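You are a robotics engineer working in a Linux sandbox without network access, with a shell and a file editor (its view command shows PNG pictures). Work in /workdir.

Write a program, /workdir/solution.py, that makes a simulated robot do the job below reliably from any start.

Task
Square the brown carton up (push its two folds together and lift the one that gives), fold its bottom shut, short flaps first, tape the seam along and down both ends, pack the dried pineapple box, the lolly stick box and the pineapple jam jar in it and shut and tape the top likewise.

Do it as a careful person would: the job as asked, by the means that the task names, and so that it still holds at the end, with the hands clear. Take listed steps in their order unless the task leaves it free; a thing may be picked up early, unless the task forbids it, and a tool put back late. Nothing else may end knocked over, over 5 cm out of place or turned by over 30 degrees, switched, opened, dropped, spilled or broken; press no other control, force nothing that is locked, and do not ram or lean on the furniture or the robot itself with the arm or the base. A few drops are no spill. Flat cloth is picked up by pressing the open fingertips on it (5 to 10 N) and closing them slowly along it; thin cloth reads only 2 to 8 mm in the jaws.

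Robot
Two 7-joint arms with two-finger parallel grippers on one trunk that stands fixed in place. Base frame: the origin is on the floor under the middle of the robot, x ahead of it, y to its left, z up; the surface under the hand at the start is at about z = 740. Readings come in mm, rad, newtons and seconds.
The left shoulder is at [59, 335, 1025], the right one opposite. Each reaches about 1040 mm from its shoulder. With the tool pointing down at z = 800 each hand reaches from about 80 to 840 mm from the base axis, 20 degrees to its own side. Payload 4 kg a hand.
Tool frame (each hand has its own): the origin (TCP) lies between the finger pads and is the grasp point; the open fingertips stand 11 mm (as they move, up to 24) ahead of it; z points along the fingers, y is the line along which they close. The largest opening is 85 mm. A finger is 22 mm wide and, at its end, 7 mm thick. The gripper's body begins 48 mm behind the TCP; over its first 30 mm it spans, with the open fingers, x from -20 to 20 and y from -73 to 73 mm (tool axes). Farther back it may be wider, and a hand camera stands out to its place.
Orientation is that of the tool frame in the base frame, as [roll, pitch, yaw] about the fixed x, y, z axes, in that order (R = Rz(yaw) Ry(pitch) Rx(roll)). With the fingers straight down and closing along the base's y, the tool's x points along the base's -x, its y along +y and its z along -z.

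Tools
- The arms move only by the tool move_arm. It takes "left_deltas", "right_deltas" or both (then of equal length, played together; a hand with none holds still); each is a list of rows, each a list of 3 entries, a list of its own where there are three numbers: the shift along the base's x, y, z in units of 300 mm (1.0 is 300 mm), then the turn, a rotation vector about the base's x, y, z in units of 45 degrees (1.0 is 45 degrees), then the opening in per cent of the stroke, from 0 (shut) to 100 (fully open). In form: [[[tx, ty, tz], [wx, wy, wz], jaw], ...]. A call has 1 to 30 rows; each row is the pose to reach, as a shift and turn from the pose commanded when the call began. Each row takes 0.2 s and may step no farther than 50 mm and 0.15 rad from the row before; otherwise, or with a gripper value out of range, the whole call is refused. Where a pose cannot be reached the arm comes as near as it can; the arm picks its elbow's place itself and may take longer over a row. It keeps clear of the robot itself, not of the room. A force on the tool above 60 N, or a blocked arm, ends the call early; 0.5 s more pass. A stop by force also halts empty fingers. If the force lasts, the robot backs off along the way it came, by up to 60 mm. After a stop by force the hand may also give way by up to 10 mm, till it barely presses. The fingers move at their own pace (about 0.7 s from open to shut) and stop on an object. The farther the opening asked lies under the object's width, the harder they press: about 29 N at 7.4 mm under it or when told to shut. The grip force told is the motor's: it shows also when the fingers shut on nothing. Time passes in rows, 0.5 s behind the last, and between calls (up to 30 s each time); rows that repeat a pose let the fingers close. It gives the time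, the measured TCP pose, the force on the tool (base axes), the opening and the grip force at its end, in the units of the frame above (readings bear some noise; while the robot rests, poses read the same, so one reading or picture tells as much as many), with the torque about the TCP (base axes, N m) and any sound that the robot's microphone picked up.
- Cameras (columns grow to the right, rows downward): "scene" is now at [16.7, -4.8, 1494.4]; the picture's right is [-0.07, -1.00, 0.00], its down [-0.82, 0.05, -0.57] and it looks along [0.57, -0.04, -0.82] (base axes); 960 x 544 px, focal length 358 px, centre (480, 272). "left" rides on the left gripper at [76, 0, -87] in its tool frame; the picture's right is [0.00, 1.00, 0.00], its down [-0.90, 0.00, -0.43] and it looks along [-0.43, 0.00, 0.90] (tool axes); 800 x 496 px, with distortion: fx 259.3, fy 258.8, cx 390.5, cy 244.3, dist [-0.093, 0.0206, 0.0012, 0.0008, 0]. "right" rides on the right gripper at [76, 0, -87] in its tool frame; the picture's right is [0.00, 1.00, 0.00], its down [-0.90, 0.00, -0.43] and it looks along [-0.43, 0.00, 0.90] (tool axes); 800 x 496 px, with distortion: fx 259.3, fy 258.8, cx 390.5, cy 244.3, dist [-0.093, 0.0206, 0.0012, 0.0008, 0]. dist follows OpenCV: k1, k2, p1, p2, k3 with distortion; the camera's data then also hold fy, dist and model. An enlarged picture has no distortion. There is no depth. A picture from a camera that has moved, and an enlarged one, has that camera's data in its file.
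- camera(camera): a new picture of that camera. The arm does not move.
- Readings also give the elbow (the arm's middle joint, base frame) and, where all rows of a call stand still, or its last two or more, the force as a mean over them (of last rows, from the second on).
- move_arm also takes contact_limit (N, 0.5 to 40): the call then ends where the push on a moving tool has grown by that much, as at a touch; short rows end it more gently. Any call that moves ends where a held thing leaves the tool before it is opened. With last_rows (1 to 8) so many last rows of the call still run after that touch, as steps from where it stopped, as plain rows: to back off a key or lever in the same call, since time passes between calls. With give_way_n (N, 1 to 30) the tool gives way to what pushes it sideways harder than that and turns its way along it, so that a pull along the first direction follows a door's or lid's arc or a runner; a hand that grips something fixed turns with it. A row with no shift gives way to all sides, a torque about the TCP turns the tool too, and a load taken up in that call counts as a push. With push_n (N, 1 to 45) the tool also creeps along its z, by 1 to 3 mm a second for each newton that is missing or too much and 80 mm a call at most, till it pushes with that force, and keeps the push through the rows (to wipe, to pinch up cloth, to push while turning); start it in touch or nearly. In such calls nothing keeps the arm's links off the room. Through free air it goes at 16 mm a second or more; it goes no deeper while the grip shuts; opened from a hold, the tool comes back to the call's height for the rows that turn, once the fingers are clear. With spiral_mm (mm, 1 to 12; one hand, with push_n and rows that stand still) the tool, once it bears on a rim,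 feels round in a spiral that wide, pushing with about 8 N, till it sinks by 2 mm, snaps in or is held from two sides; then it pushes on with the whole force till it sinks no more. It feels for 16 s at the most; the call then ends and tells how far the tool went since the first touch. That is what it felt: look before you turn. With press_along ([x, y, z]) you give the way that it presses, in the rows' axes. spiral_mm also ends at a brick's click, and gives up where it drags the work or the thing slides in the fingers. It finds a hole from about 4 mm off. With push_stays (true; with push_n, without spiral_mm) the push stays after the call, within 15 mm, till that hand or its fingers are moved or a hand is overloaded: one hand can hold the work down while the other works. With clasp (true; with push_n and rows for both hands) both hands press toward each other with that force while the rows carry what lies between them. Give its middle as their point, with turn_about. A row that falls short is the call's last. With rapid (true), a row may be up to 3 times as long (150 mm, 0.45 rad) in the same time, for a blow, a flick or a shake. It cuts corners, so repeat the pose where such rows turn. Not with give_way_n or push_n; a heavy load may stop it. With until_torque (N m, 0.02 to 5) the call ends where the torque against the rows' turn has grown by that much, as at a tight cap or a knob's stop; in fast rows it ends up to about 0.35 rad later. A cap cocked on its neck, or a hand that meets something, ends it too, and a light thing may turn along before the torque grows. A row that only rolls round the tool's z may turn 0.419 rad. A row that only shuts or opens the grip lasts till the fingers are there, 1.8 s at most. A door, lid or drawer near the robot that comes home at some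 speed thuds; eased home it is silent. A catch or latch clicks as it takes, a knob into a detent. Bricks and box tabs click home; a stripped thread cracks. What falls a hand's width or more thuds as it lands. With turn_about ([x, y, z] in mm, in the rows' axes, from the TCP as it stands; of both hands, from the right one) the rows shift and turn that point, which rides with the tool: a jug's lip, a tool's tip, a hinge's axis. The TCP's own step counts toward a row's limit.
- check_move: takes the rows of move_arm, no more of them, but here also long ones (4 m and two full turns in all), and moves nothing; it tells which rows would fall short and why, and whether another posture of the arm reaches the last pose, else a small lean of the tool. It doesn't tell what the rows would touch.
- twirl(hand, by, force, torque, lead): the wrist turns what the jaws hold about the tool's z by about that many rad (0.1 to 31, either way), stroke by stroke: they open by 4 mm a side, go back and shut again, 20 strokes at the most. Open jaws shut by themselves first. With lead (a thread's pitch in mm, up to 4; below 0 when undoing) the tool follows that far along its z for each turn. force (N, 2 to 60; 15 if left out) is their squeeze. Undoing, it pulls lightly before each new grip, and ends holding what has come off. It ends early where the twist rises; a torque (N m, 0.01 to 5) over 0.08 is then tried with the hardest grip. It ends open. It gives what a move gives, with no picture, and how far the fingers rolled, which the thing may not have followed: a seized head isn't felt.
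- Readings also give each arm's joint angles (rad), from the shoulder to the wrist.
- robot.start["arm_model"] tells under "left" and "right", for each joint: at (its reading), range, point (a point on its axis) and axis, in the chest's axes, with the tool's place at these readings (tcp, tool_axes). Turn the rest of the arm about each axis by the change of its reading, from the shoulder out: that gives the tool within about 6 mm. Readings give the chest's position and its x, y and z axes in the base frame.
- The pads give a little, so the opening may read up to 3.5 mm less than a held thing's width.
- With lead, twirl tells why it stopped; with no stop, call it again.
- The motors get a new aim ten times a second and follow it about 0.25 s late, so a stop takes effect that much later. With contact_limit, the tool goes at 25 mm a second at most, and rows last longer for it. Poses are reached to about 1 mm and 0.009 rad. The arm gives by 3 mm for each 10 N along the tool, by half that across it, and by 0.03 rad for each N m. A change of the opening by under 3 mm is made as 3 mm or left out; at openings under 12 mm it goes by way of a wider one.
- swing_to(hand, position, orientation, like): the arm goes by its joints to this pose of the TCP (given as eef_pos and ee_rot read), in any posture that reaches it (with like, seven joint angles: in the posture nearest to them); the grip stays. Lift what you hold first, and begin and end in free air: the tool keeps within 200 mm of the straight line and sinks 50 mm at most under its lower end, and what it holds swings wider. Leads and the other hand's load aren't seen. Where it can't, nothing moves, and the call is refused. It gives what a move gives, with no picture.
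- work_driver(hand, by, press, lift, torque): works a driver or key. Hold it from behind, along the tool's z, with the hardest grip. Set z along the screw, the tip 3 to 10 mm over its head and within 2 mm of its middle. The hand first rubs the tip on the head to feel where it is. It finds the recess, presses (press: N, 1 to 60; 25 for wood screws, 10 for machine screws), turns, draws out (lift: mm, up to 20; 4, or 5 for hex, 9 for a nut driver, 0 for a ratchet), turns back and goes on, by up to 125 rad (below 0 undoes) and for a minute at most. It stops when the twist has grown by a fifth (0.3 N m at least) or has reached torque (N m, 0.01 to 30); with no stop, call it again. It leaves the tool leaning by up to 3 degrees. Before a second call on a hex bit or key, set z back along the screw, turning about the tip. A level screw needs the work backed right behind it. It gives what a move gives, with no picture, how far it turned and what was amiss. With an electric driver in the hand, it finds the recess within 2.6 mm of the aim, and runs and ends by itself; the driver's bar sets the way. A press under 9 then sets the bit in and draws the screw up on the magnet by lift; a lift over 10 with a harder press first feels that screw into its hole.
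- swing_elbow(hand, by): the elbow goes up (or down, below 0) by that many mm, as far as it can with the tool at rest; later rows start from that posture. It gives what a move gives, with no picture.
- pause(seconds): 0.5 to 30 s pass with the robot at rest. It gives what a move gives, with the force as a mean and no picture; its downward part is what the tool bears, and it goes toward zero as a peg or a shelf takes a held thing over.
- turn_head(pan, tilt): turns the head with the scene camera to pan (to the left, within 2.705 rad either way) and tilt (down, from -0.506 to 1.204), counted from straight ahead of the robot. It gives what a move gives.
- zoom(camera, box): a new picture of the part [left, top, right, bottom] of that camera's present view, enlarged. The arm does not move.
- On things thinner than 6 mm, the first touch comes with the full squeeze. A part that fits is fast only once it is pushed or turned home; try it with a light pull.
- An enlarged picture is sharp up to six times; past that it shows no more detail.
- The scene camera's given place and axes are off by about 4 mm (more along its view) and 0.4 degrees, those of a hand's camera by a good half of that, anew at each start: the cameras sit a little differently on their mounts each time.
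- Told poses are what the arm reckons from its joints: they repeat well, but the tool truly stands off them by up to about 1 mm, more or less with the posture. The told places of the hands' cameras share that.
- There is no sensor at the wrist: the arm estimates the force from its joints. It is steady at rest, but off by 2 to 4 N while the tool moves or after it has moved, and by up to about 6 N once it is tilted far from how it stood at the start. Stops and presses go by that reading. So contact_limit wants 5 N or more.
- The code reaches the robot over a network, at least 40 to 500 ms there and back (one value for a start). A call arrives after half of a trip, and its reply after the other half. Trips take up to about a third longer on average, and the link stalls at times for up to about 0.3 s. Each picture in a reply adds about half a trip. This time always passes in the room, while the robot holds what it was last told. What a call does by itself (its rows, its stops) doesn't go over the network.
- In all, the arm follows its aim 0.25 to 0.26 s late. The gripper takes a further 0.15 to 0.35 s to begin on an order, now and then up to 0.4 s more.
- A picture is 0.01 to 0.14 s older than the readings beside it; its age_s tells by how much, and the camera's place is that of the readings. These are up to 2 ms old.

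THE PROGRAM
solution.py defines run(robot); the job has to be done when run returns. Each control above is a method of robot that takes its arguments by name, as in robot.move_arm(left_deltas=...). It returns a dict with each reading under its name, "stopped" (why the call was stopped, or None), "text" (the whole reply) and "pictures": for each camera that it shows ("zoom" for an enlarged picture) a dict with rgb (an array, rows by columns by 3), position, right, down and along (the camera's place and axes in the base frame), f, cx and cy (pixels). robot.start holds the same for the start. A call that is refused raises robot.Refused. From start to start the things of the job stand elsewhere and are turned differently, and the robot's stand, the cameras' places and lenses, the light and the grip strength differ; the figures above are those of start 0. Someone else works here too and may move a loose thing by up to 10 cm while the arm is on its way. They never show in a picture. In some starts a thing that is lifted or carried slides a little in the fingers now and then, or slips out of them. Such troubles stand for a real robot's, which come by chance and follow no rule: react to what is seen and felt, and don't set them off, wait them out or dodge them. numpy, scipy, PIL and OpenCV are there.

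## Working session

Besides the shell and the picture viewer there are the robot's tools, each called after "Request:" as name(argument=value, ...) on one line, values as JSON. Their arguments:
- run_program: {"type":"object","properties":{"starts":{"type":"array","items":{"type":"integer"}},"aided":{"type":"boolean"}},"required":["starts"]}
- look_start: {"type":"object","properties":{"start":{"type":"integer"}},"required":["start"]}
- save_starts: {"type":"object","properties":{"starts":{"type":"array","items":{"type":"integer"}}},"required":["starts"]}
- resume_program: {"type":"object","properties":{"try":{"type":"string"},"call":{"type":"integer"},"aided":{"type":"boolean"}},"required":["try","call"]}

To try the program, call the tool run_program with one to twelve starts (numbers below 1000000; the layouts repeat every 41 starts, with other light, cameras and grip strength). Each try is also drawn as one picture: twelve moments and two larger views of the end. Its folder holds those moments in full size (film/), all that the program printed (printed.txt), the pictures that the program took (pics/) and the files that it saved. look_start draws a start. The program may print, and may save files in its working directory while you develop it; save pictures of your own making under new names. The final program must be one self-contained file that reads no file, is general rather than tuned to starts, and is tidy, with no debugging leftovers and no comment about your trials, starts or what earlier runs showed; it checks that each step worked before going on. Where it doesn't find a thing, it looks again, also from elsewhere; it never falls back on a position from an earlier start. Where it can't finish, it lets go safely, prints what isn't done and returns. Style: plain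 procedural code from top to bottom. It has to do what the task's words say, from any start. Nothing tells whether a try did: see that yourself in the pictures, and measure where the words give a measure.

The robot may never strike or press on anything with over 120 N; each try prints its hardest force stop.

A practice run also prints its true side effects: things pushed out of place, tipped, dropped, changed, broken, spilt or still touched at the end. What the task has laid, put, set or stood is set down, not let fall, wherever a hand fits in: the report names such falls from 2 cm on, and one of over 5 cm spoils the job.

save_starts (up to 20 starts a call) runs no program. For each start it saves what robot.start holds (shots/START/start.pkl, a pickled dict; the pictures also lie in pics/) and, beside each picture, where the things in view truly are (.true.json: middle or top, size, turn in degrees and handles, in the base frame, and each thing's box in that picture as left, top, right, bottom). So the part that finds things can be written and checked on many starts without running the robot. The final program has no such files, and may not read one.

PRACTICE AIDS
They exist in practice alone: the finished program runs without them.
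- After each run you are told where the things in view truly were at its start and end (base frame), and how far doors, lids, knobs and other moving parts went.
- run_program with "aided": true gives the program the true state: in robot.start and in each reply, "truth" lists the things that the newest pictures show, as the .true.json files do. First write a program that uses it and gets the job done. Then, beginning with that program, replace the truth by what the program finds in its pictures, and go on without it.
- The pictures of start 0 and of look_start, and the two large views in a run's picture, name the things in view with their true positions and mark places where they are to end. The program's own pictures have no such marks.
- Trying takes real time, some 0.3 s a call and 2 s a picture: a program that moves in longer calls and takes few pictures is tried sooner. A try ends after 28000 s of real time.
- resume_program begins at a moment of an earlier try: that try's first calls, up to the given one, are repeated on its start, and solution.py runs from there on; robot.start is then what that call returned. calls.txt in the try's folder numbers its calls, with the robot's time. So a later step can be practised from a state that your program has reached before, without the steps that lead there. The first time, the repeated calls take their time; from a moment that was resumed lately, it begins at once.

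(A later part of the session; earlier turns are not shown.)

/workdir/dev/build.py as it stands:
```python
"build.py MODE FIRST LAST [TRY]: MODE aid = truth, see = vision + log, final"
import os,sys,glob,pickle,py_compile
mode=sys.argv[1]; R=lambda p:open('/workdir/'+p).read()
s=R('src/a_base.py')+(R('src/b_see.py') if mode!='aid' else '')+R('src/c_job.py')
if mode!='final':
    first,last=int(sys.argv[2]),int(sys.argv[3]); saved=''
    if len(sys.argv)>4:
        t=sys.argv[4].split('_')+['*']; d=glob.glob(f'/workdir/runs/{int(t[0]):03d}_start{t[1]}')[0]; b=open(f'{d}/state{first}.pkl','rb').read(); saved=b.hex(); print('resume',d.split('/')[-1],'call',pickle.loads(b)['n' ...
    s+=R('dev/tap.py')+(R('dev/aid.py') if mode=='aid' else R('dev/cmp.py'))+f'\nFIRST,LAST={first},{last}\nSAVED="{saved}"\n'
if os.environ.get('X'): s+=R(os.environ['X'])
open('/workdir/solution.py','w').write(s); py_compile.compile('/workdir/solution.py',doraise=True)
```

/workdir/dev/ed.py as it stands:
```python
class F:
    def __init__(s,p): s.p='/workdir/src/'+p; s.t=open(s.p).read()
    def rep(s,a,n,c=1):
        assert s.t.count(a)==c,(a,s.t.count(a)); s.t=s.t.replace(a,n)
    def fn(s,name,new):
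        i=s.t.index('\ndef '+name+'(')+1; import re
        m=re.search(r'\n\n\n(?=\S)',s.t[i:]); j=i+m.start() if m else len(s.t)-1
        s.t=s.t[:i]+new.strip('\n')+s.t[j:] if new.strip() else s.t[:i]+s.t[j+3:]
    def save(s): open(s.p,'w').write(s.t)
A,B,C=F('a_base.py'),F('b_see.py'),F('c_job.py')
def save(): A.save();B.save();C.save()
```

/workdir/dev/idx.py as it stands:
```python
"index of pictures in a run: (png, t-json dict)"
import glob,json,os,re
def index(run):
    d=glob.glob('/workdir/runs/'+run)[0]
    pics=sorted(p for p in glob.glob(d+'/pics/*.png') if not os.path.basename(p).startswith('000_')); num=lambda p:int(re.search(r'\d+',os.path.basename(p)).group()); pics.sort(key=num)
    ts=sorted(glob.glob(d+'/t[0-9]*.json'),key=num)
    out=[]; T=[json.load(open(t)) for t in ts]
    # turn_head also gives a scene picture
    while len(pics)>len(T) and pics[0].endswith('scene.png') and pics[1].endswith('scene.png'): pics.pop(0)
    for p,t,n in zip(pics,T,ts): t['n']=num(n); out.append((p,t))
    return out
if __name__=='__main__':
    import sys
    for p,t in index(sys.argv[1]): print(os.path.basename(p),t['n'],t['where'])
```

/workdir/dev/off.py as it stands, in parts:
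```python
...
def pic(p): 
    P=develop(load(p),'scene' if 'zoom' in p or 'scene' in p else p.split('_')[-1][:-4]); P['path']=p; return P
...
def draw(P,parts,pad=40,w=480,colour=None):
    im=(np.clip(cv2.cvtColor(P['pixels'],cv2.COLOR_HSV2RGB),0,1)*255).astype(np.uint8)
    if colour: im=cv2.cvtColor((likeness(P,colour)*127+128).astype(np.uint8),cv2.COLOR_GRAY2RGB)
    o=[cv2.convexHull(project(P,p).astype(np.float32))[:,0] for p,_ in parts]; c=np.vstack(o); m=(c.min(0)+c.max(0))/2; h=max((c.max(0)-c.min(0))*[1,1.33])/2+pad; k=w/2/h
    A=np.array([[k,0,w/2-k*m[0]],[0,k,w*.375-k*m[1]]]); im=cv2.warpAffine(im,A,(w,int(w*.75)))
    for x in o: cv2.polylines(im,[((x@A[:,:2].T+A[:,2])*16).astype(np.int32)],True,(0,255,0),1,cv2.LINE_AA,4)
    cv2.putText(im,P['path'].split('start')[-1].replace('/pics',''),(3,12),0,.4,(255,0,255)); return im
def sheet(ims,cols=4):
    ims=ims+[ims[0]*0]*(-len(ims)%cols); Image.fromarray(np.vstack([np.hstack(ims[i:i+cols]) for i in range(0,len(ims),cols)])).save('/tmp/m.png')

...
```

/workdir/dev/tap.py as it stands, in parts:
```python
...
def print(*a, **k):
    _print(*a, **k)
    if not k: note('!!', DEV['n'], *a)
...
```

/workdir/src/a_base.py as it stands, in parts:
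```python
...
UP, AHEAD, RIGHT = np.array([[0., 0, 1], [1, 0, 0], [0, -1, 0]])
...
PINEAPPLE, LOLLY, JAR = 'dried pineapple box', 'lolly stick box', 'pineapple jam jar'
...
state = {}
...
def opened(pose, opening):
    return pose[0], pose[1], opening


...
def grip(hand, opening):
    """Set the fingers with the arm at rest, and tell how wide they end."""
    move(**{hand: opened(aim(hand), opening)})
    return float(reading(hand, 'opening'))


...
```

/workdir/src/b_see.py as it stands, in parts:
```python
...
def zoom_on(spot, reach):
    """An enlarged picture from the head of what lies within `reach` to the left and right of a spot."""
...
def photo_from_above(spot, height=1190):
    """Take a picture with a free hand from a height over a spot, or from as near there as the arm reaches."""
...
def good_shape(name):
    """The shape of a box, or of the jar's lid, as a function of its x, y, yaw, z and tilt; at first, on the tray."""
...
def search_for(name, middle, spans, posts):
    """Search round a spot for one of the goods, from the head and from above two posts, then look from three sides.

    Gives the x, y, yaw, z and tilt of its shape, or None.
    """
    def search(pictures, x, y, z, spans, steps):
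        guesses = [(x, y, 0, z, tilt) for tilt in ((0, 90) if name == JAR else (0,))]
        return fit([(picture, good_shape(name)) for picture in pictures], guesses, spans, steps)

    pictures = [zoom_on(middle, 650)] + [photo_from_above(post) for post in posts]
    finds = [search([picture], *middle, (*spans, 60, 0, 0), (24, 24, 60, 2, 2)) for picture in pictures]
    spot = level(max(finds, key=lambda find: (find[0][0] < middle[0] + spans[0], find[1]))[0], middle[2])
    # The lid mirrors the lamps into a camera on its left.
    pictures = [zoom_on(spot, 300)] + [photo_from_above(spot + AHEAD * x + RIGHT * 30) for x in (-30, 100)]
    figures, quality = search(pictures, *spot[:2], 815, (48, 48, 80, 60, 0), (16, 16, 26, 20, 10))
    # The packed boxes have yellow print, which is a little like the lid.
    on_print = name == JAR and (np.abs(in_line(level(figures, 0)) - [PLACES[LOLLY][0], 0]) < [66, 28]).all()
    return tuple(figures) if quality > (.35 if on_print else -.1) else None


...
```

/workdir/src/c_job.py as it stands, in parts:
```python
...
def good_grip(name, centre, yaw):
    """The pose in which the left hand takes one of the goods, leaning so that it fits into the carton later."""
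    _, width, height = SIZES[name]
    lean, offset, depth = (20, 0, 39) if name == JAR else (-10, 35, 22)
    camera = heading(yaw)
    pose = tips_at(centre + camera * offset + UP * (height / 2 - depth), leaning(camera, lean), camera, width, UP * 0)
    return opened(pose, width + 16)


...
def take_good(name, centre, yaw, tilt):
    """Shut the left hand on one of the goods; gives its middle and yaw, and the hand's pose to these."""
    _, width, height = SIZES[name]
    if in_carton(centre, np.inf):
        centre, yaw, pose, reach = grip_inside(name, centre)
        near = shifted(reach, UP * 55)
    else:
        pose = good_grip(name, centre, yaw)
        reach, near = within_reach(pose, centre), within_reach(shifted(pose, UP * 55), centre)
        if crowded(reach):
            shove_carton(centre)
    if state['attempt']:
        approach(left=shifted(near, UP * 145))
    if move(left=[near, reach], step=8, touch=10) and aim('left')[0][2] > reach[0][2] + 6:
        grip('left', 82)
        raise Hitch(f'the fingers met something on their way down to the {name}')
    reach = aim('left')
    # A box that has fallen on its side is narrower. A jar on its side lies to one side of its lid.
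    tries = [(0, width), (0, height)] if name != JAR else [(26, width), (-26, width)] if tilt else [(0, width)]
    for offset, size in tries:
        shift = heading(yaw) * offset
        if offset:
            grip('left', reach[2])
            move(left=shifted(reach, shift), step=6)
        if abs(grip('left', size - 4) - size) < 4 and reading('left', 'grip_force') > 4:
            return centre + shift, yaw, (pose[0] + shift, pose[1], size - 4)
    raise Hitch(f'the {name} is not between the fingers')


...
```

Request:
run_program(starts=[338,483,485], aided=true)

```text
start 338: the program ran to its end; ended at 1056 s after 477 calls; force stops 0; side effects: none; picture: runs/078_start338/film.png
truly, at the start (base frame, mm): brown carton middle [450.0, -170.0, 742.0], turned -69.0 degrees; dried pineapple box middle [418.0, 131.0, 764.0], turned -46.0 degrees; brown carton inside top [410.0, -185.0, 823.0], turned -69.0 degrees; lolly stick box middle [357.0, 72.0, 759.0], turned -46.0 degrees; pineapple jam jar middle [475.0, 187.0, 774.0], turned -46.0 degrees; teal goods tray middle [414.0, 128.0, 745.0], turned -46.0 degrees; brown carton back bottom flap middle [424.0, -351.0, 751.0], turned to 0.0 degrees (shut 90.0, open 0.0); brown carton back wall middle [507.0, -319.0, 751.0], turned to 178.0 degrees (shut 90.0, open 0.0); brown carton back top flap middle [590.0, -288.0, 751.0], turned to -0.1 degrees (shut 90.0, open 0.0); brown carton front bottom flap middle [367.0, -202.0, 742.0], turned to -0.0 degrees (shut 90.0, open 0.0); brown carton left bottom flap middle [360.0, -173.0, 748.0], turned to 0.0 degrees (shut 90.0, open 0.0); brown carton left wall middle [439.0, -142.0, 748.0], turned to 2.0 degrees (shut 90.0, open 0.0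); brown carton front top flap middle [533.0, -138.0, 742.0], turned to -0.0 degrees (shut 90.0, open 0.0); brown carton left top flap middle [518.0, -112.0, 748.0], turned to 0.0 degrees (shut 90.0, open 0.0); carton leaflet middle [759.0, -313.0, 873.0], turned -89.0 degrees; red tape gun middle [406.0, -589.0, 769.0], turned 10.0 degrees
truly, at the end (base frame, mm): brown carton middle [347.0, -217.0, 790.0], turned 89.0 degrees; dried pineapple box middle [434.0, -181.0, 767.0], turned -90.0 degrees; brown carton inside top [429.0, -218.0, 748.0], turned 89.0 degrees; lolly stick box middle [432.0, -176.0, 802.0], turned -90.0 degrees; pineapple jam jar middle [432.0, -278.0, 783.0], turned 93.0 degrees; brown carton left top flap middle [428.0, -327.0, 875.0], turned to -0.0 degrees (shut 90.0, open 0.0); brown carton back top flap middle [511.0, -214.0, 879.0], turned to 0.1 degrees (shut 90.0, open 0.0); brown carton front top flap middle [348.0, -217.0, 879.0], turned to 0.9 degrees (shut 90.0, open 0.0); brown carton left wall middle [428.0, -327.0, 790.0], turned to 87.8 degrees (shut 90.0, open 0.0); red tape gun middle [433.0, -614.0, 769.0], turned 0.0 degrees; brown carton left bottom flap middle [427.0, -287.0, 746.0], turned to 89.9 degrees (shut 90.0, open 0.0); brown carton back wall middle [511.0, -214.0, 790.0], turned to 92.2 degrees (shut 90.0, open 0.0); brown carton right top flap middle [431.0, -103.0, 875.0], turned to 0.0 degrees (shut 90.0, open 0.0); brown carton front bottom flap middle [388.0, -218.0, 742.0], turned to 90.2 degrees (shut 90.0, open 0.0); brown carton back bottom flap middle [470.0, -213.0, 742.0], turned to 90.2 degrees (shut 90.0, open 0.0); carton leaflet middle [759.0, -313.0, 873.0], turned -89.0 degrees
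truly, parts that move: brown carton back bottom flap turns from 90 (shut) to 0 (open) degrees: 0 at the start, 0 to 90.3 on the way, 90.2 at the end; brown carton back wall turns from 90 (shut) to 0 (open) degrees: 178 at the start, 49.5 to 178 on the way, 92.2 at the end; brown carton back top flap turns from 90 (shut) to 0 (open) degrees: -0.1 at the start, -1.2 to 2.5 on the way, 0.1 at the end; brown carton front bottom flap turns from 90 (shut) to 0 (open) degrees: -0 at the start, -0 to 90.4 on the way, 90.2 at the end; brown carton left bottom flap turns from 90 (shut) to 0 (open) degrees: 0 at the start, 0 to 93.9 on the way, 89.9 at the end; brown carton left wall turns from 90 (shut) to 0 (open) degrees: 2 at the start, 2 to 130.5 on the way, 87.8 at the end; brown carton front top flap turns from 90 (shut) to 0 (open) degrees: -0 at the start, -1.6 to 2.1 on the way, 0.9 at the end; brown carton left top flap turns from 90 (shut) to 0 (open) degrees: 0 at the start, 0 to 0 on the way, -0 at the end
While trying to pack the pineapple jam jar: put aside on purpose
While trying to pack the pineapple jam jar: put aside on purpose
While trying to pack the pineapple jam jar: put aside on purpose
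While trying to pack the pineapple jam jar: put aside on purpose
While trying to pack the pineapple jam jar: the pineapple jam jar is not in the carton
The pineapple jam jar stays as it has slipped into the carton.
== end 477 1055.5 C[ 429.  -215.5  790. ] y89 t90 p88 bb90 fb90 lb90 rb90

start 483: the program ran to its end; ended at 1170 s after 491 calls; force stops 0; side effects: none; picture: runs/078_start483/film.png
truly, at the start (base frame, mm): brown carton middle [447.0, -170.0, 742.0], turned -80.0 degrees; dried pineapple box middle [452.0, 183.0, 764.0], turned 68.0 degrees; brown carton inside top [406.0, -177.0, 823.0], turned -80.0 degrees; lolly stick box middle [531.0, 151.0, 759.0], turned 68.0 degrees; pineapple jam jar middle [378.0, 212.0, 774.0], turned 68.0 degrees; brown carton back wall middle [474.0, -327.0, 751.0], turned to 178.0 degrees (shut 90.0, open 0.0); brown carton back bottom flap middle [386.0, -342.0, 751.0], turned to 0.0 degrees (shut 90.0, open 0.0); brown carton back top flap middle [562.0, -313.0, 751.0], turned to 0.0 degrees (shut 90.0, open 0.0); brown carton front bottom flap middle [360.0, -184.0, 742.0], turned to 0.0 degrees (shut 90.0, open 0.0); brown carton left wall middle [442.0, -140.0, 748.0], turned to 2.0 degrees (shut 90.0, open 0.0); brown carton left bottom flap middle [359.0, -154.0, 748.0], turned to 0.0 degrees (shut 90.0, open 0.0); brown carton front top flap middle [535.0, -155.0, 742.0], turned to 0.0 degrees (shut 90.0, open 0.0); teal goods tray middle [457.0, 181.0, 745.0], turned 68.0 degrees; brown carton left top flap middle [526.0, -126.0, 748.0], turned to 0.0 degrees (shut 90.0, open 0.0); red tape gun middle [435.0, -569.0, 769.0], turned 7.0 degrees; carton leaflet middle [810.0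, -249.0, 873.0], turned -96.0 degrees
truly, at the end (base frame, mm): brown carton middle [350.0, -202.0, 790.0], turned 89.0 degrees; dried pineapple box middle [432.0, -162.0, 767.0], turned 90.0 degrees; brown carton inside top [432.0, -203.0, 748.0], turned 89.0 degrees; lolly stick box middle [432.0, -159.0, 802.0], turned 90.0 degrees; pineapple jam jar middle [433.0, -268.0, 777.0], turned 76.0 degrees; brown carton left top flap middle [431.0, -312.0, 875.0], turned to 0.0 degrees (shut 90.0, open 0.0); brown carton left wall middle [431.0, -312.0, 790.0], turned to 88.0 degrees (shut 90.0, open 0.0); brown carton back top flap middle [513.0, -199.0, 879.0], turned to 0.3 degrees (shut 90.0, open 0.0); brown carton front top flap middle [350.0, -202.0, 879.0], turned to 0.8 degrees (shut 90.0, open 0.0); red tape gun middle [439.0, -601.0, 769.0], turned 0.0 degrees; brown carton left bottom flap middle [430.0, -272.0, 746.0], turned to 89.9 degrees (shut 90.0, open 0.0); brown carton back wall middle [513.0, -199.0, 790.0], turned to 92.0 degrees (shut 90.0, open 0.0); brown carton right top flap middle [433.0, -89.0, 875.0], turned to -0.0 degrees (shut 90.0, open 0.0); brown carton front bottom flap middle [391.0, -203.0, 742.0], turned to 90.2 degrees (shut 90.0, open 0.0); brown carton back bottom flap middle [473.0, -198.0, 742.0], turned to 90.2 degrees (shut 90.0, open 0.0); teal goods tray middle [456.0, 181.0, 745.0], turned 68.0 degrees
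truly, parts that move: brown carton back wall turns from 90 (shut) to 0 (open) degrees: 178 at the start, 50.2 to 178 on the way, 92 at the end; brown carton back bottom flap turns from 90 (shut) to 0 (open) degrees: 0 at the start, 0 to 90.3 on the way, 90.2 at the end; brown carton back top flap turns from 90 (shut) to 0 (open) degrees: 0 at the start, -0.9 to 2.7 on the way, 0.3 at the end; brown carton front bottom flap turns from 90 (shut) to 0 (open) degrees: 0 at the start, 0 to 90.4 on the way, 90.2 at the end; brown carton left wall turns from 90 (shut) to 0 (open) degrees: 2 at the start, 2 to 129.8 on the way, 88 at the end; brown carton left bottom flap turns from 90 (shut) to 0 (open) degrees: 0 at the start, 0 to 93.5 on the way, 89.9 at the end; brown carton front top flap turns from 90 (shut) to 0 (open) degrees: 0 at the start, -1.1 to 1.8 on the way, 0.8 at the end; brown carton left top flap turns from 90 (shut) to 0 (open) degrees: 0 at the start, 0 to 0 on the way, 0 at the end
While trying to pack the pineapple jam jar: put aside on purpose
While trying to pack the pineapple jam jar: the pineapple jam jar is not between the fingers
While trying to pack the pineapple jam jar: put aside on purpose
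While trying to pack the pineapple jam jar: put aside on purpose
While trying to pack the pineapple jam jar: stopped in row 4 (left hand): the held thing left the tool
== end 491 1169.4 C[ 431.5 -200.5  790. ] y89 t90 p88 bb90 fb90 lb90 rb90

start 485: the program ran to its end; ended at 1332 s after 600 calls; force stops 0; side effects: none; picture: runs/078_start485/film.png
truly, at the start (base frame, mm): brown carton middle [469.0, -222.0, 742.0], turned -97.0 degrees; dried pineapple box middle [499.0, 65.0, 764.0], turned -152.0 degrees; brown carton inside top [427.0, -216.0, 823.0], turned -97.0 degrees; lolly stick box middle [460.0, 140.0, 759.0], turned -152.0 degrees; pineapple jam jar middle [536.0, -6.0, 774.0], turned -152.0 degrees; teal goods tray middle [496.0, 69.0, 745.0], turned -152.0 degrees; brown carton back wall middle [448.0, -380.0, 751.0], turned to 178.0 degrees (shut 90.0, open 0.0); brown carton left wall middle [473.0, -192.0, 748.0], turned to 2.0 degrees (shut 90.0, open 0.0); brown carton back top flap middle [536.0, -392.0, 751.0], turned to 0.0 degrees (shut 90.0, open 0.0); brown carton front top flap middle [557.0, -233.0, 742.0], turned to 0.0 degrees (shut 90.0, open 0.0); brown carton left top flap middle [557.0, -203.0, 748.0], turned to 0.0 degrees (shut 90.0, open 0.0); brown carton back bottom flap middle [360.0, -369.0, 751.0], turned to 0.0 degrees (shut 90.0, open 0.0); brown carton left bottom flap middle [389.0, -181.0, 748.0], turned to 0.0 degrees (shut 90.0, open 0.0); brown carton front bottom flap middle [381.0, -210.0, 742.0], turned to 0.0 degrees (shut 90.0, open 0.0); red tape gun middle [493.0, -583.0, 769.0], turned 18.0 degrees; carton leaflet middle [815.0, -275.0, 873.0], turned -96.0 degrees
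truly, at the end (base frame, mm): brown carton middle [347.0, -259.0, 790.0], turned 90.0 degrees; dried pineapple box middle [432.0, -220.0, 767.0], turned 90.0 degrees; brown carton inside top [429.0, -259.0, 748.0], turned 90.0 degrees; lolly stick box middle [431.0, -216.0, 802.0], turned 90.0 degrees; pineapple jam jar middle [337.0, 325.0, 770.0], turned -178.0 degrees; brown carton left top flap middle [429.0, -368.0, 875.0], turned to 0.0 degrees (shut 90.0, open 0.0); brown carton back top flap middle [511.0, -254.0, 879.0], turned to 0.2 degrees (shut 90.0, open 0.0); brown carton front top flap middle [348.0, -259.0, 879.0], turned to 0.7 degrees (shut 90.0, open 0.0); brown carton left wall middle [429.0, -368.0, 790.0], turned to 88.2 degrees (shut 90.0, open 0.0); brown carton back wall middle [511.0, -254.0, 790.0], turned to 91.8 degrees (shut 90.0, open 0.0); brown carton left bottom flap middle [428.0, -327.0, 746.0], turned to 89.9 degrees (shut 90.0, open 0.0); brown carton right top flap middle [429.0, -144.0, 875.0], turned to -0.0 degrees (shut 90.0, open 0.0); red tape gun middle [439.0, -656.0, 769.0], turned 0.0 degrees; brown carton back bottom flap middle [470.0, -254.0, 742.0], turned to 90.2 degrees (shut 90.0, open 0.0); brown carton front bottom flap middle [388.0, -259.0, 742.0], turned to 90.2 degrees (shut 90.0, open 0.0); brown carton right wall middle [429.0, -144.0, 790.0], turned to 88.2 degrees (shut 90.0, open 0.0)
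truly, parts that move: brown carton back wall turns from 90 (shut) to 0 (open) degrees: 178 at the start, 49.9 to 178 on the way, 91.8 at the end; brown carton left wall turns from 90 (shut) to 0 (open) degrees: 2 at the start, 2 to 130.1 on the way, 88.2 at the end; brown carton back top flap turns from 90 (shut) to 0 (open) degrees: 0 at the start, -0.9 to 3.1 on the way, 0.2 at the end; brown carton front top flap turns from 90 (shut) to 0 (open) degrees: 0 at the start, -2 to 1.8 on the way, 0.7 at the end; brown carton left top flap turns from 90 (shut) to 0 (open) degrees: 0 at the start, 0 to 0 on the way, 0 at the end; brown carton back bottom flap turns from 90 (shut) to 0 (open) degrees: 0 at the start, 0 to 90.3 on the way, 90.2 at the end; brown carton left bottom flap turns from 90 (shut) to 0 (open) degrees: 0 at the start, 0 to 94.3 on the way, 89.9 at the end; brown carton front bottom flap turns from 90 (shut) to 0 (open) degrees: 0 at the start, 0 to 90.4 on the way, 90.2 at the end
While trying to pack the pineapple jam jar: put aside on purpose
While trying to pack the pineapple jam jar: put aside on purpose
While trying to pack the pineapple jam jar: the pineapple jam jar is not between the fingers
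While trying to pack the pineapple jam jar: the pineapple jam jar is not between the fingers
While trying to pack the pineapple jam jar: the pineapple jam jar is not between the fingers
While trying to pack the pineapple jam jar: the pineapple jam jar is not between the fingers
While trying to pack the pineapple jam jar: the pineapple jam jar is not between the fingers
While trying to pack the pineapple jam jar: the pineapple jam jar is not between the fingers
While trying to pack the pineapple jam jar: the pineapple jam jar is not between the fingers
While trying to pack the pineapple jam jar: the pineapple jam jar is not between the fingers
While trying to pack the pineapple jam jar: the pineapple jam jar is not between the fingers
While trying to pack the pineapple jam jar: the pineapple jam jar is not between the fingers
== end 600 1331.4 C[ 429.  -256.5  790. ] y90 t90 p88 bb90 fb90 lb90 rb90
```

```bash
cd /workdir && for s in 485 483 338; do echo == $s; grep "SPOT\|!!\|DROP\|take_good:14[34][0-9].*/[1-9]\|PACKED\|search_for.*search" runs/078_start$s/log.txt | awk '/DROP/{p=1} p' | sed -E 's/ q\[[^]]*\]//g; s/C\[[^|]*\|/|/; s/While trying to pack the pineapple jam jar//; s/dri\[.*pin/pin/; s/  +/ /g' | cut -c1-130 | grep -v "search \[.* 78[3-7]\.[0-9] " | head -22; done
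```

```text
== 485
291 DROP 810 190 pin[809 190 770]y-110t0
!! 291 : put aside on purpose
305 FIT search_for search [230. 502. -60. 785. 0.] q-1.00 err[-199. 758.5 30. 696.8 0. ]
305 FIT search_for search [326. 550. -60. 785. 0.] q-1.00 err[-103. 806.5 30. 696.8 0. ]
312 FIT search_for search [ 423.7 -252.9 86.6 748.3 94.6] q-0.06 err[ -5.3 3.6 -3.4 660.1 94.6]
319 FIT search_for search [570. 40. -60. 785. 0.] q-1.00 err[141. 296.5 30. 696.8 0. ]
319 FIT search_for search [ 811.9 192.1 -129.2 793. 3.8] q1.00 err[382.9 448.6 -39.2 704.8 3.8]
326 FIT search_for search [807.5 193.3 -32.8 804.7 22. ] q0.97 err[378.5 449.8 57.2 716.5 22. ]
326 SPOT [807.5 193.3 771. ] 134 0 true [809 190 770]y-110t0
329 t766 move_ take_good:1437 |l [802 198 782] F[-2 -1 -1] o51.1/6
336 DROP 330 330 pin[330 327 770]y-178t0
!! 336 : put aside on purpose
354 FIT search_for search [335. 329.5 49.8 792.7 63.1] q0.42 err[-94. 586. -40.2 704.5 63.1]
354 SPOT [335. 329.5 769. ] -130 90 true [330 327 770]y-178t0
!! 362 : the pineapple jam jar is not between the fingers
373 FIT search_for search [339.9 337.3 56.5 788.1 87.5] q1.00 err[-89.1 593.8 -33.5 699.9 87.5]
373 FIT search_for search [327.7 333.3 -72. 786. 89.5] q0.90 err[-101.3 589.8 18. 697.8 89.5]
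380 FIT search_for search [336. 329.5 51.6 792.8 64.9] q0.43 err[-93. 586. -38.4 704.6 64.9]
380 SPOT [336. 329.5 769. ] -128 90 true [331 326 770]y-178t0
!! 388 : the pineapple jam jar is not between the fingers
406 FIT search_for search [336.1 329.6 54. 793. 60.9] q0.41 err[-92.9 586.1 -36. 704.8 60.9]
406 SPOT [336.1 329.6 769. ] -126 90 true [331 326 770]y-178t0
== 483
288 DROP 810 190 pin[812 190 770]y129t0
!! 288 : put aside on purpose
302 FIT search_for search [398. 550. -60. 785. 0.] q-1.00 err[-33.5 750.5 31. 697. 0. ]
309 FIT search_for search [ 440.6 -207.5 70.5 790.3 90.5] q0.20 err[ 9.1 -7. -18.5 702.3 90.5]
316 FIT search_for search [570. 40. -60. 785. 0.] q-1.00 err[138.5 240.5 31. 697. 0. ]
323 FIT search_for search [809.5 191. -0.4 801.2 15.7] q0.98 err[378. 391.5 -89.4 713.2 15.7]
323 SPOT [809.5 191. 771. ] 134 0 true [812 190 770]y129t0
!! 326 : the pineapple jam jar is not between the fingers
340 FIT search_for search [ 471. -220.6 67.2 786. 89.4] q0.13 err[ 39.5 -20.1 -21.8 698. 89.4]
340 FIT search_for search [ 423.8 -210.9 -69.2 782.8 92.9] q0.26 err[ -7.7 -10.4 21.8 694.8 92.9]
340 FIT search_for search [398. 550. -60. 785. 0.] q-1.00 err[-33.5 750.5 31. 697. 0. ]
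347 FIT search_for search [ 440.7 -207.2 69.8 791.3 89.4] q0.19 err[ 9.2 -6.7 -19.2 703.3 89.4]
354 FIT search_for search [570. 40. -60. 785. 0.] q-1.00 err[138.5 240.5 31. 697. 0. ]
361 FIT search_for search [799.3 254. -12.4 801.1 10. ] q0.99 err[367.8 454.5 78.6 713.1 10. ]
361 SPOT [799.3 254. 771. ] 133 0 true [801 254 770]y123t0
364 t880 move_ take_good:1437 |l [794 259 782] F[1 0 2] o51.3/20
371 DROP 330 330 pin[330 328 770]y56t0
!! 371 : put aside on purpose
389 FIT search_for search [330.8 326.2 -47.6 788.2 7.5] q0.56 err[-100.7 526.7 43.4 700.2 7.5]
389 SPOT [330.8 326.2 771. ] 66 0 true [330 328 770]y56t0
392 t943 move_ take_good:1437 |l [334 334 782] F[2 0 1] o51.3/20
399 DROP 770 300 pin[771 302 770]y120t0
== 338
284 DROP 810 190 pin[811 191 770]y0t0
!! 284 : put aside on purpose
305 FIT search_for search [ 413.6 -129.3 85.6 762.6 84.5] q0.12 err[-15.4 86.2 -3.4 674.8 84.5]
312 FIT search_for search [570. 40. -60. 785. 0.] q-1.00 err[141. 255.5 31. 697.2 0. ]
319 FIT search_for search [807.5 191.2 -1.2 804.2 15.2] q0.97 err[378.5 406.7 89.8 716.4 15.2]
319 SPOT [807.5 191.2 771. ] 134 0 true [811 191 770]y0t0
322 t746 move_ take_good:1437 |l [802 198 782] F[-2 -1 1] o51.2/18
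329 DROP 330 330 pin[329 328 770]y-69t0
!! 329 : put aside on purpose
347 FIT search_for search [329.8 324.9 78.9 798.7 29. ] q0.71 err[-99.2 540.4 -10.1 710.9 29. ]
347 SPOT [329.8 324.9 771. ] 66 0 true [329 328 770]y-69t0
350 t803 move_ take_good:1437 |l [333 331 781] F[0 1 0] o51.2/17
357 DROP 770 300 pin[769 302 770]y-7t0
!! 357 : put aside on purpose
378 FIT search_for search [ 413.1 -128.8 85.6 761.1 84.7] q0.12 err[-15.9 86.7 -3.4 673.3 84.7]
385 FIT search_for search [570. 40. -60. 785. 0.] q-1.00 err[141. 255.5 31. 697.2 0. ]
392 FIT search_for search [768.4 301.3 4.8 800.4 8.7] q0.99 err[339.4 516.8 -84.2 712.6 8.7]
392 SPOT [768.4 301.3 771. ] 128 0 true [769 302 770]y-7t0
395 t892 move_ take_good:1437 |l [765 307 782] F[-1 0 1] o51.2/18
402 DROP 860 150 pin[865 150 770]y7t0
!! 402 : put aside on purpose
416 FIT search_for search [ 422.1 -128.5 -3.2 784. 91.7] q0.19 err[ -6.9 87. 87.8 696.2 91.7]
```

```bash
cd /workdir && python3 - <<'E'
import sys; sys.path.insert(0,'dev')
from off import *
import glob
f=sorted(glob.glob('runs/078_start485/pics/*.png'))[-3:]
print(f)
state['seen']={'carton':np.array([429,-256,-90.,90])}
ims=[]
P=[pic(p) for p in f]
sh=good_shape(JAR)
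for p in P: ims.append(draw(p,sh(337,325,0,800,0),pad=45))
for p in P: ims.append(draw(p,sh(337,325,0,800,0),pad=45,colour='gold'))
sheet(ims,3)
for p in P: print(p['position'])
E
sed -n '/^323 SPOT/,/^!! 326/p' runs/078_start483/log.txt | sed -E 's/C\[[^|]*\|/|/' | cut -c1-200
```

```text
['runs/078_start485/pics/639_zoom.png', 'runs/078_start485/pics/641_left.png', 'runs/078_start485/pics/644_left.png']
[  13.   -14.1 1491.6]
[ 412.7  295.1 1190.9]
[ 478.2  304.6 1189.8]
323 SPOT [809.5 191.  771. ] 134 0 true [812 190 770]y129t0
324 t788 move_ take_good:1425 |l [803 196 980] F[1 0 2] o68.4/0 q[0.2 1.  0.3 0.6 -0.5 1.3 -2.3]
325 t796 move_ take_good:1426 |l [805 196 781] F[1 1 3] o68.4/0 q[0.2 1.1 0.2 0.9 -0.6 0.9 -2.1]
326 t798 move_ take_good:1437 |l [805 196 780] F[1 0 3] o48.3/0 q[0.2 1.1 0.2 0.9 -0.6 0.9 -2.1]
!! 326 While trying to pack the pineapple jam jar: the pineapple jam jar is not between the fingers
```

View /tmp/m.png

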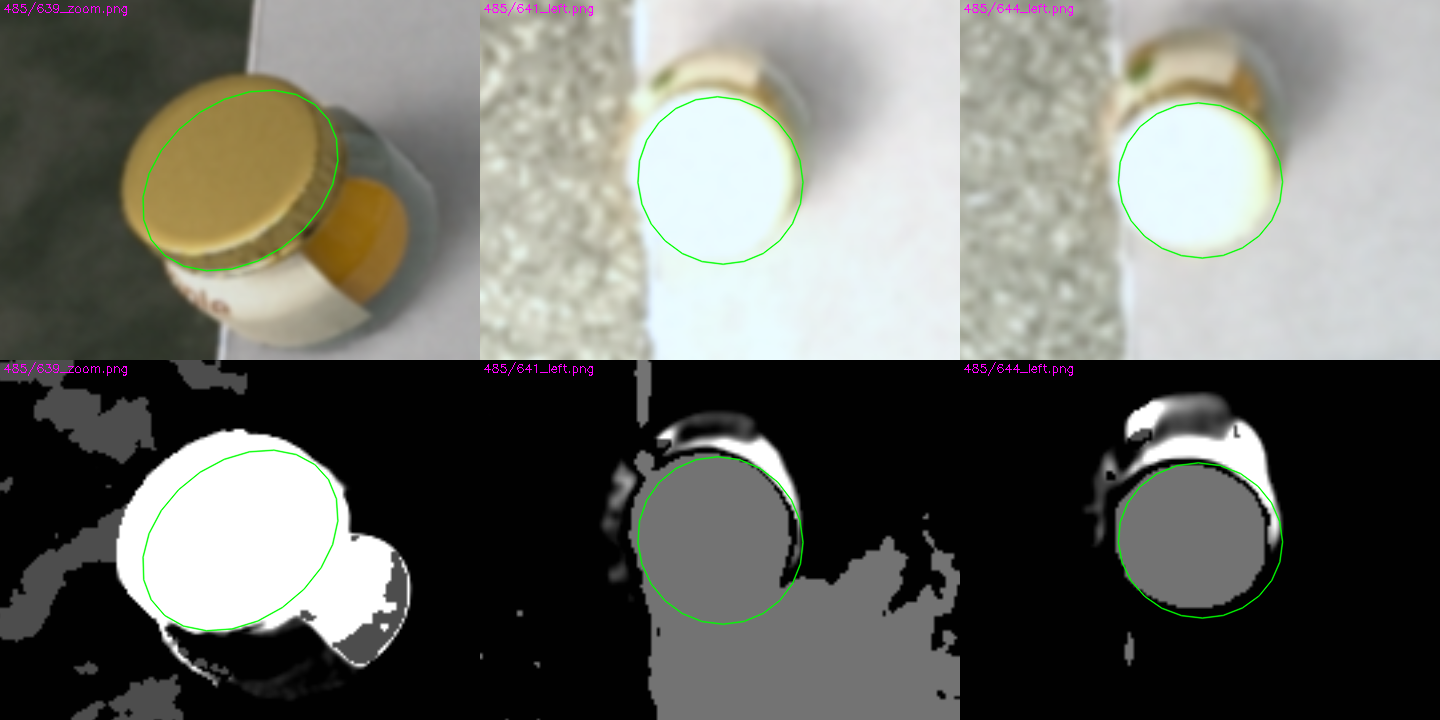

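```bash
cd /workdir && cat > /tmp/e.py <<'E'
exec(open('dev/ed.py').read())
B.rep('''    # The lid mirrors the lamps into a camera on its left.
    pictures = [zoom_on(spot, 300)] + [photo_from_above(spot + AHEAD * x + RIGHT * 30) for x in (-30, 100)]
''','''    # The lid mirrors the lamps into a camera on its left; every other attempt looks from farther right.
    aside = RIGHT * (30 if state['attempt'] % 2 else 120)
    pictures = [zoom_on(spot, 300)] + [photo_from_above(spot + AHEAD * x + aside) for x in (-30, 100)]
''')
C.rep('''    lean, offset, depth = (20, 0, 39) if name == JAR else (-10, 35, 22)
''','''    lean, offset, depth, opening = (20, 0, 39, 80) if name == JAR else (-10, 35, 22, width + 16)
''')
C.rep("    return opened(pose, width + 16)\n","    return opened(pose, opening)\n")
C.rep('''    tries = [(0, width), (0, height)] if name != JAR else [(26, width), (-26, width)] if tilt else [(0, width)]
''','''    tries = [(0, width), (0, height)] if name != JAR else [(26, width), (-26, width)] * (tilt > 0) + [(0, width)]
''')
C.rep('''        if offset:
            grip('left', reach[2])
''','''        if name == JAR and tilt:
            grip('left', reach[2])
''')
save()
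E
python3 /tmp/e.py; python3 dev/build.py final; python3 dev/lint.py; sed -i 's/^SPOTS = .*/SPOTS = [(330, 320, 0), (810, 190, 0), (400, 290, 0)]/' dev/xp.py; X=dev/xp.py python3 dev/build.py see 0 12
```

```text
lines 1579 long []
unused top ['run']
keys Counter({'carton': 25, 'seen': 11, 'picture': 11, 'robot': 9, 'held': 9, 'park': 8, 'reply': 7, 'station': 7, 'doubts': 5, 'mounts': 5, 'attempt': 5, 'aim': 4, 'gun home': 4, 'rips': 3, 'view': 2, 'arm_model': 1, 'gun taken': 1, 'homes': 1})
[]
```

Request:
run_program(starts=[485,483], aided=true)

```text
start 485: the program ran to its end; ended at 978 s after 438 calls; force stops 0; side effects: none; picture: runs/079_start485/film.png
truly, at the start (base frame, mm): brown carton middle [469.0, -222.0, 742.0], turned -97.0 degrees; dried pineapple box middle [499.0, 65.0, 764.0], turned -152.0 degrees; brown carton inside top [427.0, -216.0, 823.0], turned -97.0 degrees; lolly stick box middle [460.0, 140.0, 759.0], turned -152.0 degrees; pineapple jam jar middle [536.0, -6.0, 774.0], turned -152.0 degrees; teal goods tray middle [496.0, 69.0, 745.0], turned -152.0 degrees; brown carton back wall middle [448.0, -380.0, 751.0], turned to 178.0 degrees (shut 90.0, open 0.0); brown carton left wall middle [473.0, -192.0, 748.0], turned to 2.0 degrees (shut 90.0, open 0.0); brown carton back top flap middle [536.0, -392.0, 751.0], turned to 0.0 degrees (shut 90.0, open 0.0); brown carton front top flap middle [557.0, -233.0, 742.0], turned to 0.0 degrees (shut 90.0, open 0.0); brown carton left top flap middle [557.0, -203.0, 748.0], turned to 0.0 degrees (shut 90.0, open 0.0); brown carton back bottom flap middle [360.0, -369.0, 751.0], turned to 0.0 degrees (shut 90.0, open 0.0); brown carton left bottom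 flap middle [389.0, -181.0, 748.0], turned to 0.0 degrees (shut 90.0, open 0.0); brown carton front bottom flap middle [381.0, -210.0, 742.0], turned to 0.0 degrees (shut 90.0, open 0.0); red tape gun middle [493.0, -583.0, 769.0], turned 18.0 degrees; carton leaflet middle [815.0, -275.0, 873.0], turned -96.0 degrees
truly, at the end (base frame, mm): brown carton middle [347.0, -258.0, 790.0], turned 90.0 degrees; dried pineapple box middle [432.0, -218.0, 767.0], turned 89.0 degrees; brown carton inside top [429.0, -259.0, 748.0], turned 90.0 degrees; lolly stick box middle [432.0, -217.0, 802.0], turned 89.0 degrees; pineapple jam jar middle [430.0, -315.0, 773.0], turned 48.0 degrees; brown carton left top flap middle [429.0, -368.0, 875.0], turned to 0.0 degrees (shut 90.0, open 0.0); brown carton back top flap middle [511.0, -254.0, 879.0], turned to 0.2 degrees (shut 90.0, open 0.0); brown carton front top flap middle [348.0, -258.0, 879.0], turned to 0.5 degrees (shut 90.0, open 0.0); brown carton left wall middle [429.0, -368.0, 790.0], turned to 88.2 degrees (shut 90.0, open 0.0); brown carton back wall middle [511.0, -254.0, 790.0], turned to 91.8 degrees (shut 90.0, open 0.0); brown carton left bottom flap middle [428.0, -327.0, 746.0], turned to 89.9 degrees (shut 90.0, open 0.0); brown carton right top flap middle [430.0, -144.0, 875.0], turned to -0.0 degrees (shut 90.0, open 0.0); red tape gun middle [438.0, -656.0, 769.0], turned 0.0 degrees; brown carton back bottom flap middle [470.0, -254.0, 742.0], turned to 90.2 degrees (shut 90.0, open 0.0); brown carton front bottom flap middle [388.0, -258.0, 742.0], turned to 90.2 degrees (shut 90.0, open 0.0); brown carton right wall middle [430.0, -144.0, 790.0], turned to 88.2 degrees (shut 90.0, open 0.0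)
truly, parts that move: brown carton back wall turns from 90 (shut) to 0 (open) degrees: 178 at the start, 49.6 to 178 on the way, 91.8 at the end; brown carton left wall turns from 90 (shut) to 0 (open) degrees: 2 at the start, 2 to 130.4 on the way, 88.2 at the end; brown carton back top flap turns from 90 (shut) to 0 (open) degrees: 0 at the start, -0.8 to 3.2 on the way, 0.2 at the end; brown carton front top flap turns from 90 (shut) to 0 (open) degrees: 0 at the start, -1.9 to 1.4 on the way, 0.5 at the end; brown carton left top flap turns from 90 (shut) to 0 (open) degrees: 0 at the start, 0 to 0 on the way, 0 at the end; brown carton back bottom flap turns from 90 (shut) to 0 (open) degrees: 0 at the start, 0 to 90.3 on the way, 90.2 at the end; brown carton left bottom flap turns from 90 (shut) to 0 (open) degrees: 0 at the start, 0 to 94.1 on the way, 89.9 at the end; brown carton front bottom flap turns from 90 (shut) to 0 (open) degrees: 0 at the start, 0 to 90.4 on the way, 90.2 at the end
While trying to pack the pineapple jam jar: put aside on purpose
While trying to pack the pineapple jam jar: put aside on purpose
While trying to pack the pineapple jam jar: put aside on purpose
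While trying to pack the pineapple jam jar: the pineapple jam jar is not in the carton
The pineapple jam jar stays as it has slipped into the carton.
== end 438 977.8 C[ 429. -256.  790.] y90 t90 p88 bb90 fb90 lb90 rb90

start 483: the program ran to its end; ended at 1118 s after 469 calls; force stops 0; side effects: none; picture: runs/079_start483/film.png
truly, at the start (base frame, mm): brown carton middle [447.0, -170.0, 742.0], turned -80.0 degrees; dried pineapple box middle [452.0, 183.0, 764.0], turned 68.0 degrees; brown carton inside top [406.0, -177.0, 823.0], turned -80.0 degrees; lolly stick box middle [531.0, 151.0, 759.0], turned 68.0 degrees; pineapple jam jar middle [378.0, 212.0, 774.0], turned 68.0 degrees; brown carton back wall middle [474.0, -327.0, 751.0], turned to 178.0 degrees (shut 90.0, open 0.0); brown carton back bottom flap middle [386.0, -342.0, 751.0], turned to 0.0 degrees (shut 90.0, open 0.0); brown carton back top flap middle [562.0, -313.0, 751.0], turned to 0.0 degrees (shut 90.0, open 0.0); brown carton front bottom flap middle [360.0, -184.0, 742.0], turned to 0.0 degrees (shut 90.0, open 0.0); brown carton left wall middle [442.0, -140.0, 748.0], turned to 2.0 degrees (shut 90.0, open 0.0); brown carton left bottom flap middle [359.0, -154.0, 748.0], turned to 0.0 degrees (shut 90.0, open 0.0); brown carton front top flap middle [535.0, -155.0, 742.0], turned to 0.0 degrees (shut 90.0, open 0.0); teal goods tray middle [457.0, 181.0, 745.0], turned 68.0 degrees; brown carton left top flap middle [526.0, -126.0, 748.0], turned to 0.0 degrees (shut 90.0, open 0.0); red tape gun middle [435.0, -569.0, 769.0], turned 7.0 degrees; carton leaflet middle [810.0, -249.0, 873.0], turned -96.0 degrees
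truly, at the end (base frame, mm): brown carton middle [349.0, -203.0, 790.0], turned 90.0 degrees; dried pineapple box middle [433.0, -162.0, 767.0], turned 90.0 degrees; brown carton inside top [431.0, -203.0, 748.0], turned 90.0 degrees; lolly stick box middle [431.0, -162.0, 802.0], turned 91.0 degrees; pineapple jam jar middle [432.0, -258.0, 777.0], turned 82.0 degrees; brown carton left top flap middle [431.0, -312.0, 875.0], turned to -0.0 degrees (shut 90.0, open 0.0); brown carton left wall middle [431.0, -312.0, 790.0], turned to 87.7 degrees (shut 90.0, open 0.0); brown carton back top flap middle [513.0, -197.0, 879.0], turned to 0.0 degrees (shut 90.0, open 0.0); brown carton front top flap middle [350.0, -203.0, 879.0], turned to 0.5 degrees (shut 90.0, open 0.0); red tape gun middle [442.0, -602.0, 769.0], turned -1.0 degrees; brown carton left bottom flap middle [429.0, -271.0, 746.0], turned to 89.9 degrees (shut 90.0, open 0.0); brown carton back wall middle [513.0, -197.0, 790.0], turned to 92.3 degrees (shut 90.0, open 0.0); brown carton right top flap middle [432.0, -89.0, 875.0], turned to 0.7 degrees (shut 90.0, open 0.0); brown carton front bottom flap middle [390.0, -203.0, 742.0], turned to 90.2 degrees (shut 90.0, open 0.0); brown carton back bottom flap middle [472.0, -197.0, 742.0], turned to 90.2 degrees (shut 90.0, open 0.0); teal goods tray middle [457.0, 183.0, 745.0], turned 68.0 degrees
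truly, parts that move: brown carton back wall turns from 90 (shut) to 0 (open) degrees: 178 at the start, 50.8 to 178 on the way, 92.3 at the end; brown carton back bottom flap turns from 90 (shut) to 0 (open) degrees: 0 at the start, -0.9 to 90.3 on the way, 90.2 at the end; brown carton back top flap turns from 90 (shut) to 0 (open) degrees: 0 at the start, -1 to 3.3 on the way, 0 at the end; brown carton front bottom flap turns from 90 (shut) to 0 (open) degrees: 0 at the start, -0.3 to 90.4 on the way, 90.2 at the end; brown carton left wall turns from 90 (shut) to 0 (open) degrees: 2 at the start, 2 to 129.2 on the way, 87.7 at the end; brown carton left bottom flap turns from 90 (shut) to 0 (open) degrees: 0 at the start, 0 to 93.6 on the way, 89.9 at the end; brown carton front top flap turns from 90 (shut) to 0 (open) degrees: 0 at the start, -1.8 to 1.5 on the way, 0.5 at the end; brown carton left top flap turns from 90 (shut) to 0 (open) degrees: 0 at the start, 0 to 0 on the way, -0 at the end
While trying to tape the bottom to one end: stopped in row 25 (right hand): the held thing left the tool
While trying to tape the bottom to one end: stopped in row 5 (right hand): the held thing left the tool
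While trying to pack the pineapple jam jar: put aside on purpose
While trying to pack the pineapple jam jar: put aside on purpose
While trying to pack the pineapple jam jar: put aside on purpose
== end 469 1117.9 C[ 431. -200.  790.] y90 t90 p88 bb90 fb90 lb90 rb90
```

```bash
cd /workdir && for s in 485 483; do echo == $s; grep "SPOT\|!!\|DROP\|take_good:14[34][0-9]\|PACKED\|pack:14[789]\|is_packed" runs/079_start$s/log.txt | awk '/DROP/{p=1} p' | sed -E 's/ q\[[^]]*\]//g; s/C\[[^|]*\|/|/; s/While trying to pack the pineapple jam jar//; s/dri\[.*pin/pin/; s/  +/ /g' | cut -c1-150 | tail -28; done
```

```text
== 485
368 t839 move_ take_good:1436 |l [831 184 781] F[0 0 -1] o80.3/0
369 t841 move_ take_good:1437 |l [780 188 782] F[0 -1 0] o80.3/0
370 t843 move_ take_good:1438 |l [780 188 781] F[0 -1 0] o48.5/0
371 t844 move_ take_good:1436 |l [780 188 781] F[0 -1 -1] o80.3/0
372 t846 move_ take_good:1437 |l [806 186 781] F[0 0 -1] o80.3/0
373 t848 move_ take_good:1438 |l [806 186 782] F[-1 0 -1] o52.2/21
380 DROP 400 290 pin[440 281 766]y-99t91
!! 380 : put aside on purpose
398 SPOT [463.9 277.4 769. ] -12 90 true [440 281 766]y-99t91
401 t906 move_ take_good:1436 |l [470 277 780] F[0 -1 0] o80.3/0
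402 t907 move_ take_good:1437 |l [495 270 780] F[-1 -2 1] o80.3/0
403 t909 move_ take_good:1438 |l [495 270 780] F[-1 -2 1] o48.5/0
404 t910 move_ take_good:1436 |l [496 270 780] F[-1 -2 1] o80.3/0
405 t913 move_ take_good:1437 |l [445 282 780] F[-2 0 0] o80.3/0
406 t918 move_ take_good:1438 |l [445 282 779] F[-2 0 0] o51.4/7
409 t927 move_ pack:1476 |l [430 -314 984] F[-1 0 -2] o51.4/7
411 t934 move_ pack:1478 |l [431 -314 837] F[-2 -2 -4] o51.4/7
412 t936 move_ pack:1478 |l [431 -314 808] F[-2 -1 -3] o51.4/6
413 t940 move_ pack:1480 |l [431 -314 786] F[-1 0 0] o51.4/21 stopped in row 18 (left hand): the force on the tool changed by as much as was asked; th
414 t941 move_ pack:1481 |l [431 -314 786] F[-2 0 0] o62.2/0
415 t944 move_ pack:1483 |l [431 -314 976] F[0 -1 -2] o62.2/0
419 t956 move_ is_packed:655 |r [431 -352 1103] F[-1 1 0] o85.1/0
421 FIT pack is_packed [ 435.8 -308.1 -87.4 807.9] q-0.02 err[ 5.8 6.9 44.6 807.9]
!! 421 : the pineapple jam jar is not in the carton
438 SPOT [ 429.1 -287. 770. ] -105 90 true [430 -315 773]y48t98
!! 438 The pineapple jam jar stays as it has slipped into the carton.
PACKED pineapple jam jar pin[ 430 -315 773]y48t98
!! 438 == end 438 977.8 C[ 429. -256. 790.] y90 t90 p88 bb90 fb90 lb90 rb90
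== 483
375 t897 move_ take_good:1437 |l [326 335 779] F[1 0 0] o80.6/0
376 t899 move_ take_good:1438 |l [326 336 779] F[1 0 0] o48.3/0
377 t900 move_ take_good:1436 |l [326 336 779] F[1 0 0] o80.6/0
378 t902 move_ take_good:1437 |l [335 310 780] F[-2 1 0] o80.6/0
379 t904 move_ take_good:1438 |l [335 310 780] F[-1 1 0] o51.7/19
386 DROP 810 190 pin[829 188 770]y66t0
!! 386 : put aside on purpose
418 SPOT [815. 184.2 769. ] -123 90 true [829 188 770]y66t0
421 t999 move_ take_good:1436 |l [808 180 780] F[0 0 1] o80.2/0
422 t1001 move_ take_good:1437 |l [794 158 779] F[0 1 0] o80.2/0
423 t1002 move_ take_good:1438 |l [794 158 779] F[0 1 0] o47.9/0
424 t1004 move_ take_good:1436 |l [794 158 779] F[0 1 0] o80.2/0
425 t1006 move_ take_good:1437 |l [822 201 779] F[1 0 0] o80.2/0
426 t1008 move_ take_good:1438 |l [823 201 782] F[-1 -1 4] o55.5/18
433 DROP 400 290 pin[390 277 777]y66t9
!! 433 : put aside on purpose
451 SPOT [388. 274.7 771. ] 74 0 true [390 277 777]y66t9
454 t1074 move_ take_good:1438 |l [390 281 782] F[2 1 1] o51.3/19
457 t1083 move_ pack:1476 |l [431 -260 985] F[1 1 1] o51.3/20
459 t1091 move_ pack:1478 |l [432 -261 838] F[1 1 -1] o51.3/19
460 t1093 move_ pack:1478 |l [432 -262 809] F[1 0 1] o51.3/19
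461 t1098 move_ pack:1480 |l [432 -261 784] F[2 -1 2] o51.3/19 stopped in row 21 (left hand): the force on the tool changed by as much as was asked; t
462 t1099 move_ pack:1481 |l [432 -261 784] F[2 -1 2] o61.9/0
463 t1103 move_ pack:1483 |l [432 -260 973] F[0 0 0] o61.9/0
467 t1115 move_ is_packed:655 |r [431 -297 1103] F[1 0 -1] o85.1/0
469 FIT pack is_packed [ 432.6 -262.4 -91.6 809.5] q1.00 err[ 0.6 -4.4 6.4 809.5]
PACKED pineapple jam jar pin[ 432 -258 777]y82t0
!! 469 == end 469 1117.9 C[ 431. -200. 790.] y90 t90 p88 bb90 fb90 lb90 rb90
```

```bash
cd /workdir && python3 dev/build.py final; python3 dev/lint.py; cp solution.py final_v3.py; cp -r src src_ctx12b
```

```text
lines 1579 long []
unused top ['run']
keys Counter({'carton': 25, 'seen': 11, 'picture': 11, 'robot': 9, 'held': 9, 'park': 8, 'reply': 7, 'station': 7, 'doubts': 5, 'mounts': 5, 'attempt': 5, 'aim': 4, 'gun home': 4, 'rips': 3, 'view': 2, 'arm_model': 1, 'gun taken': 1, 'homes': 1})
[]
```

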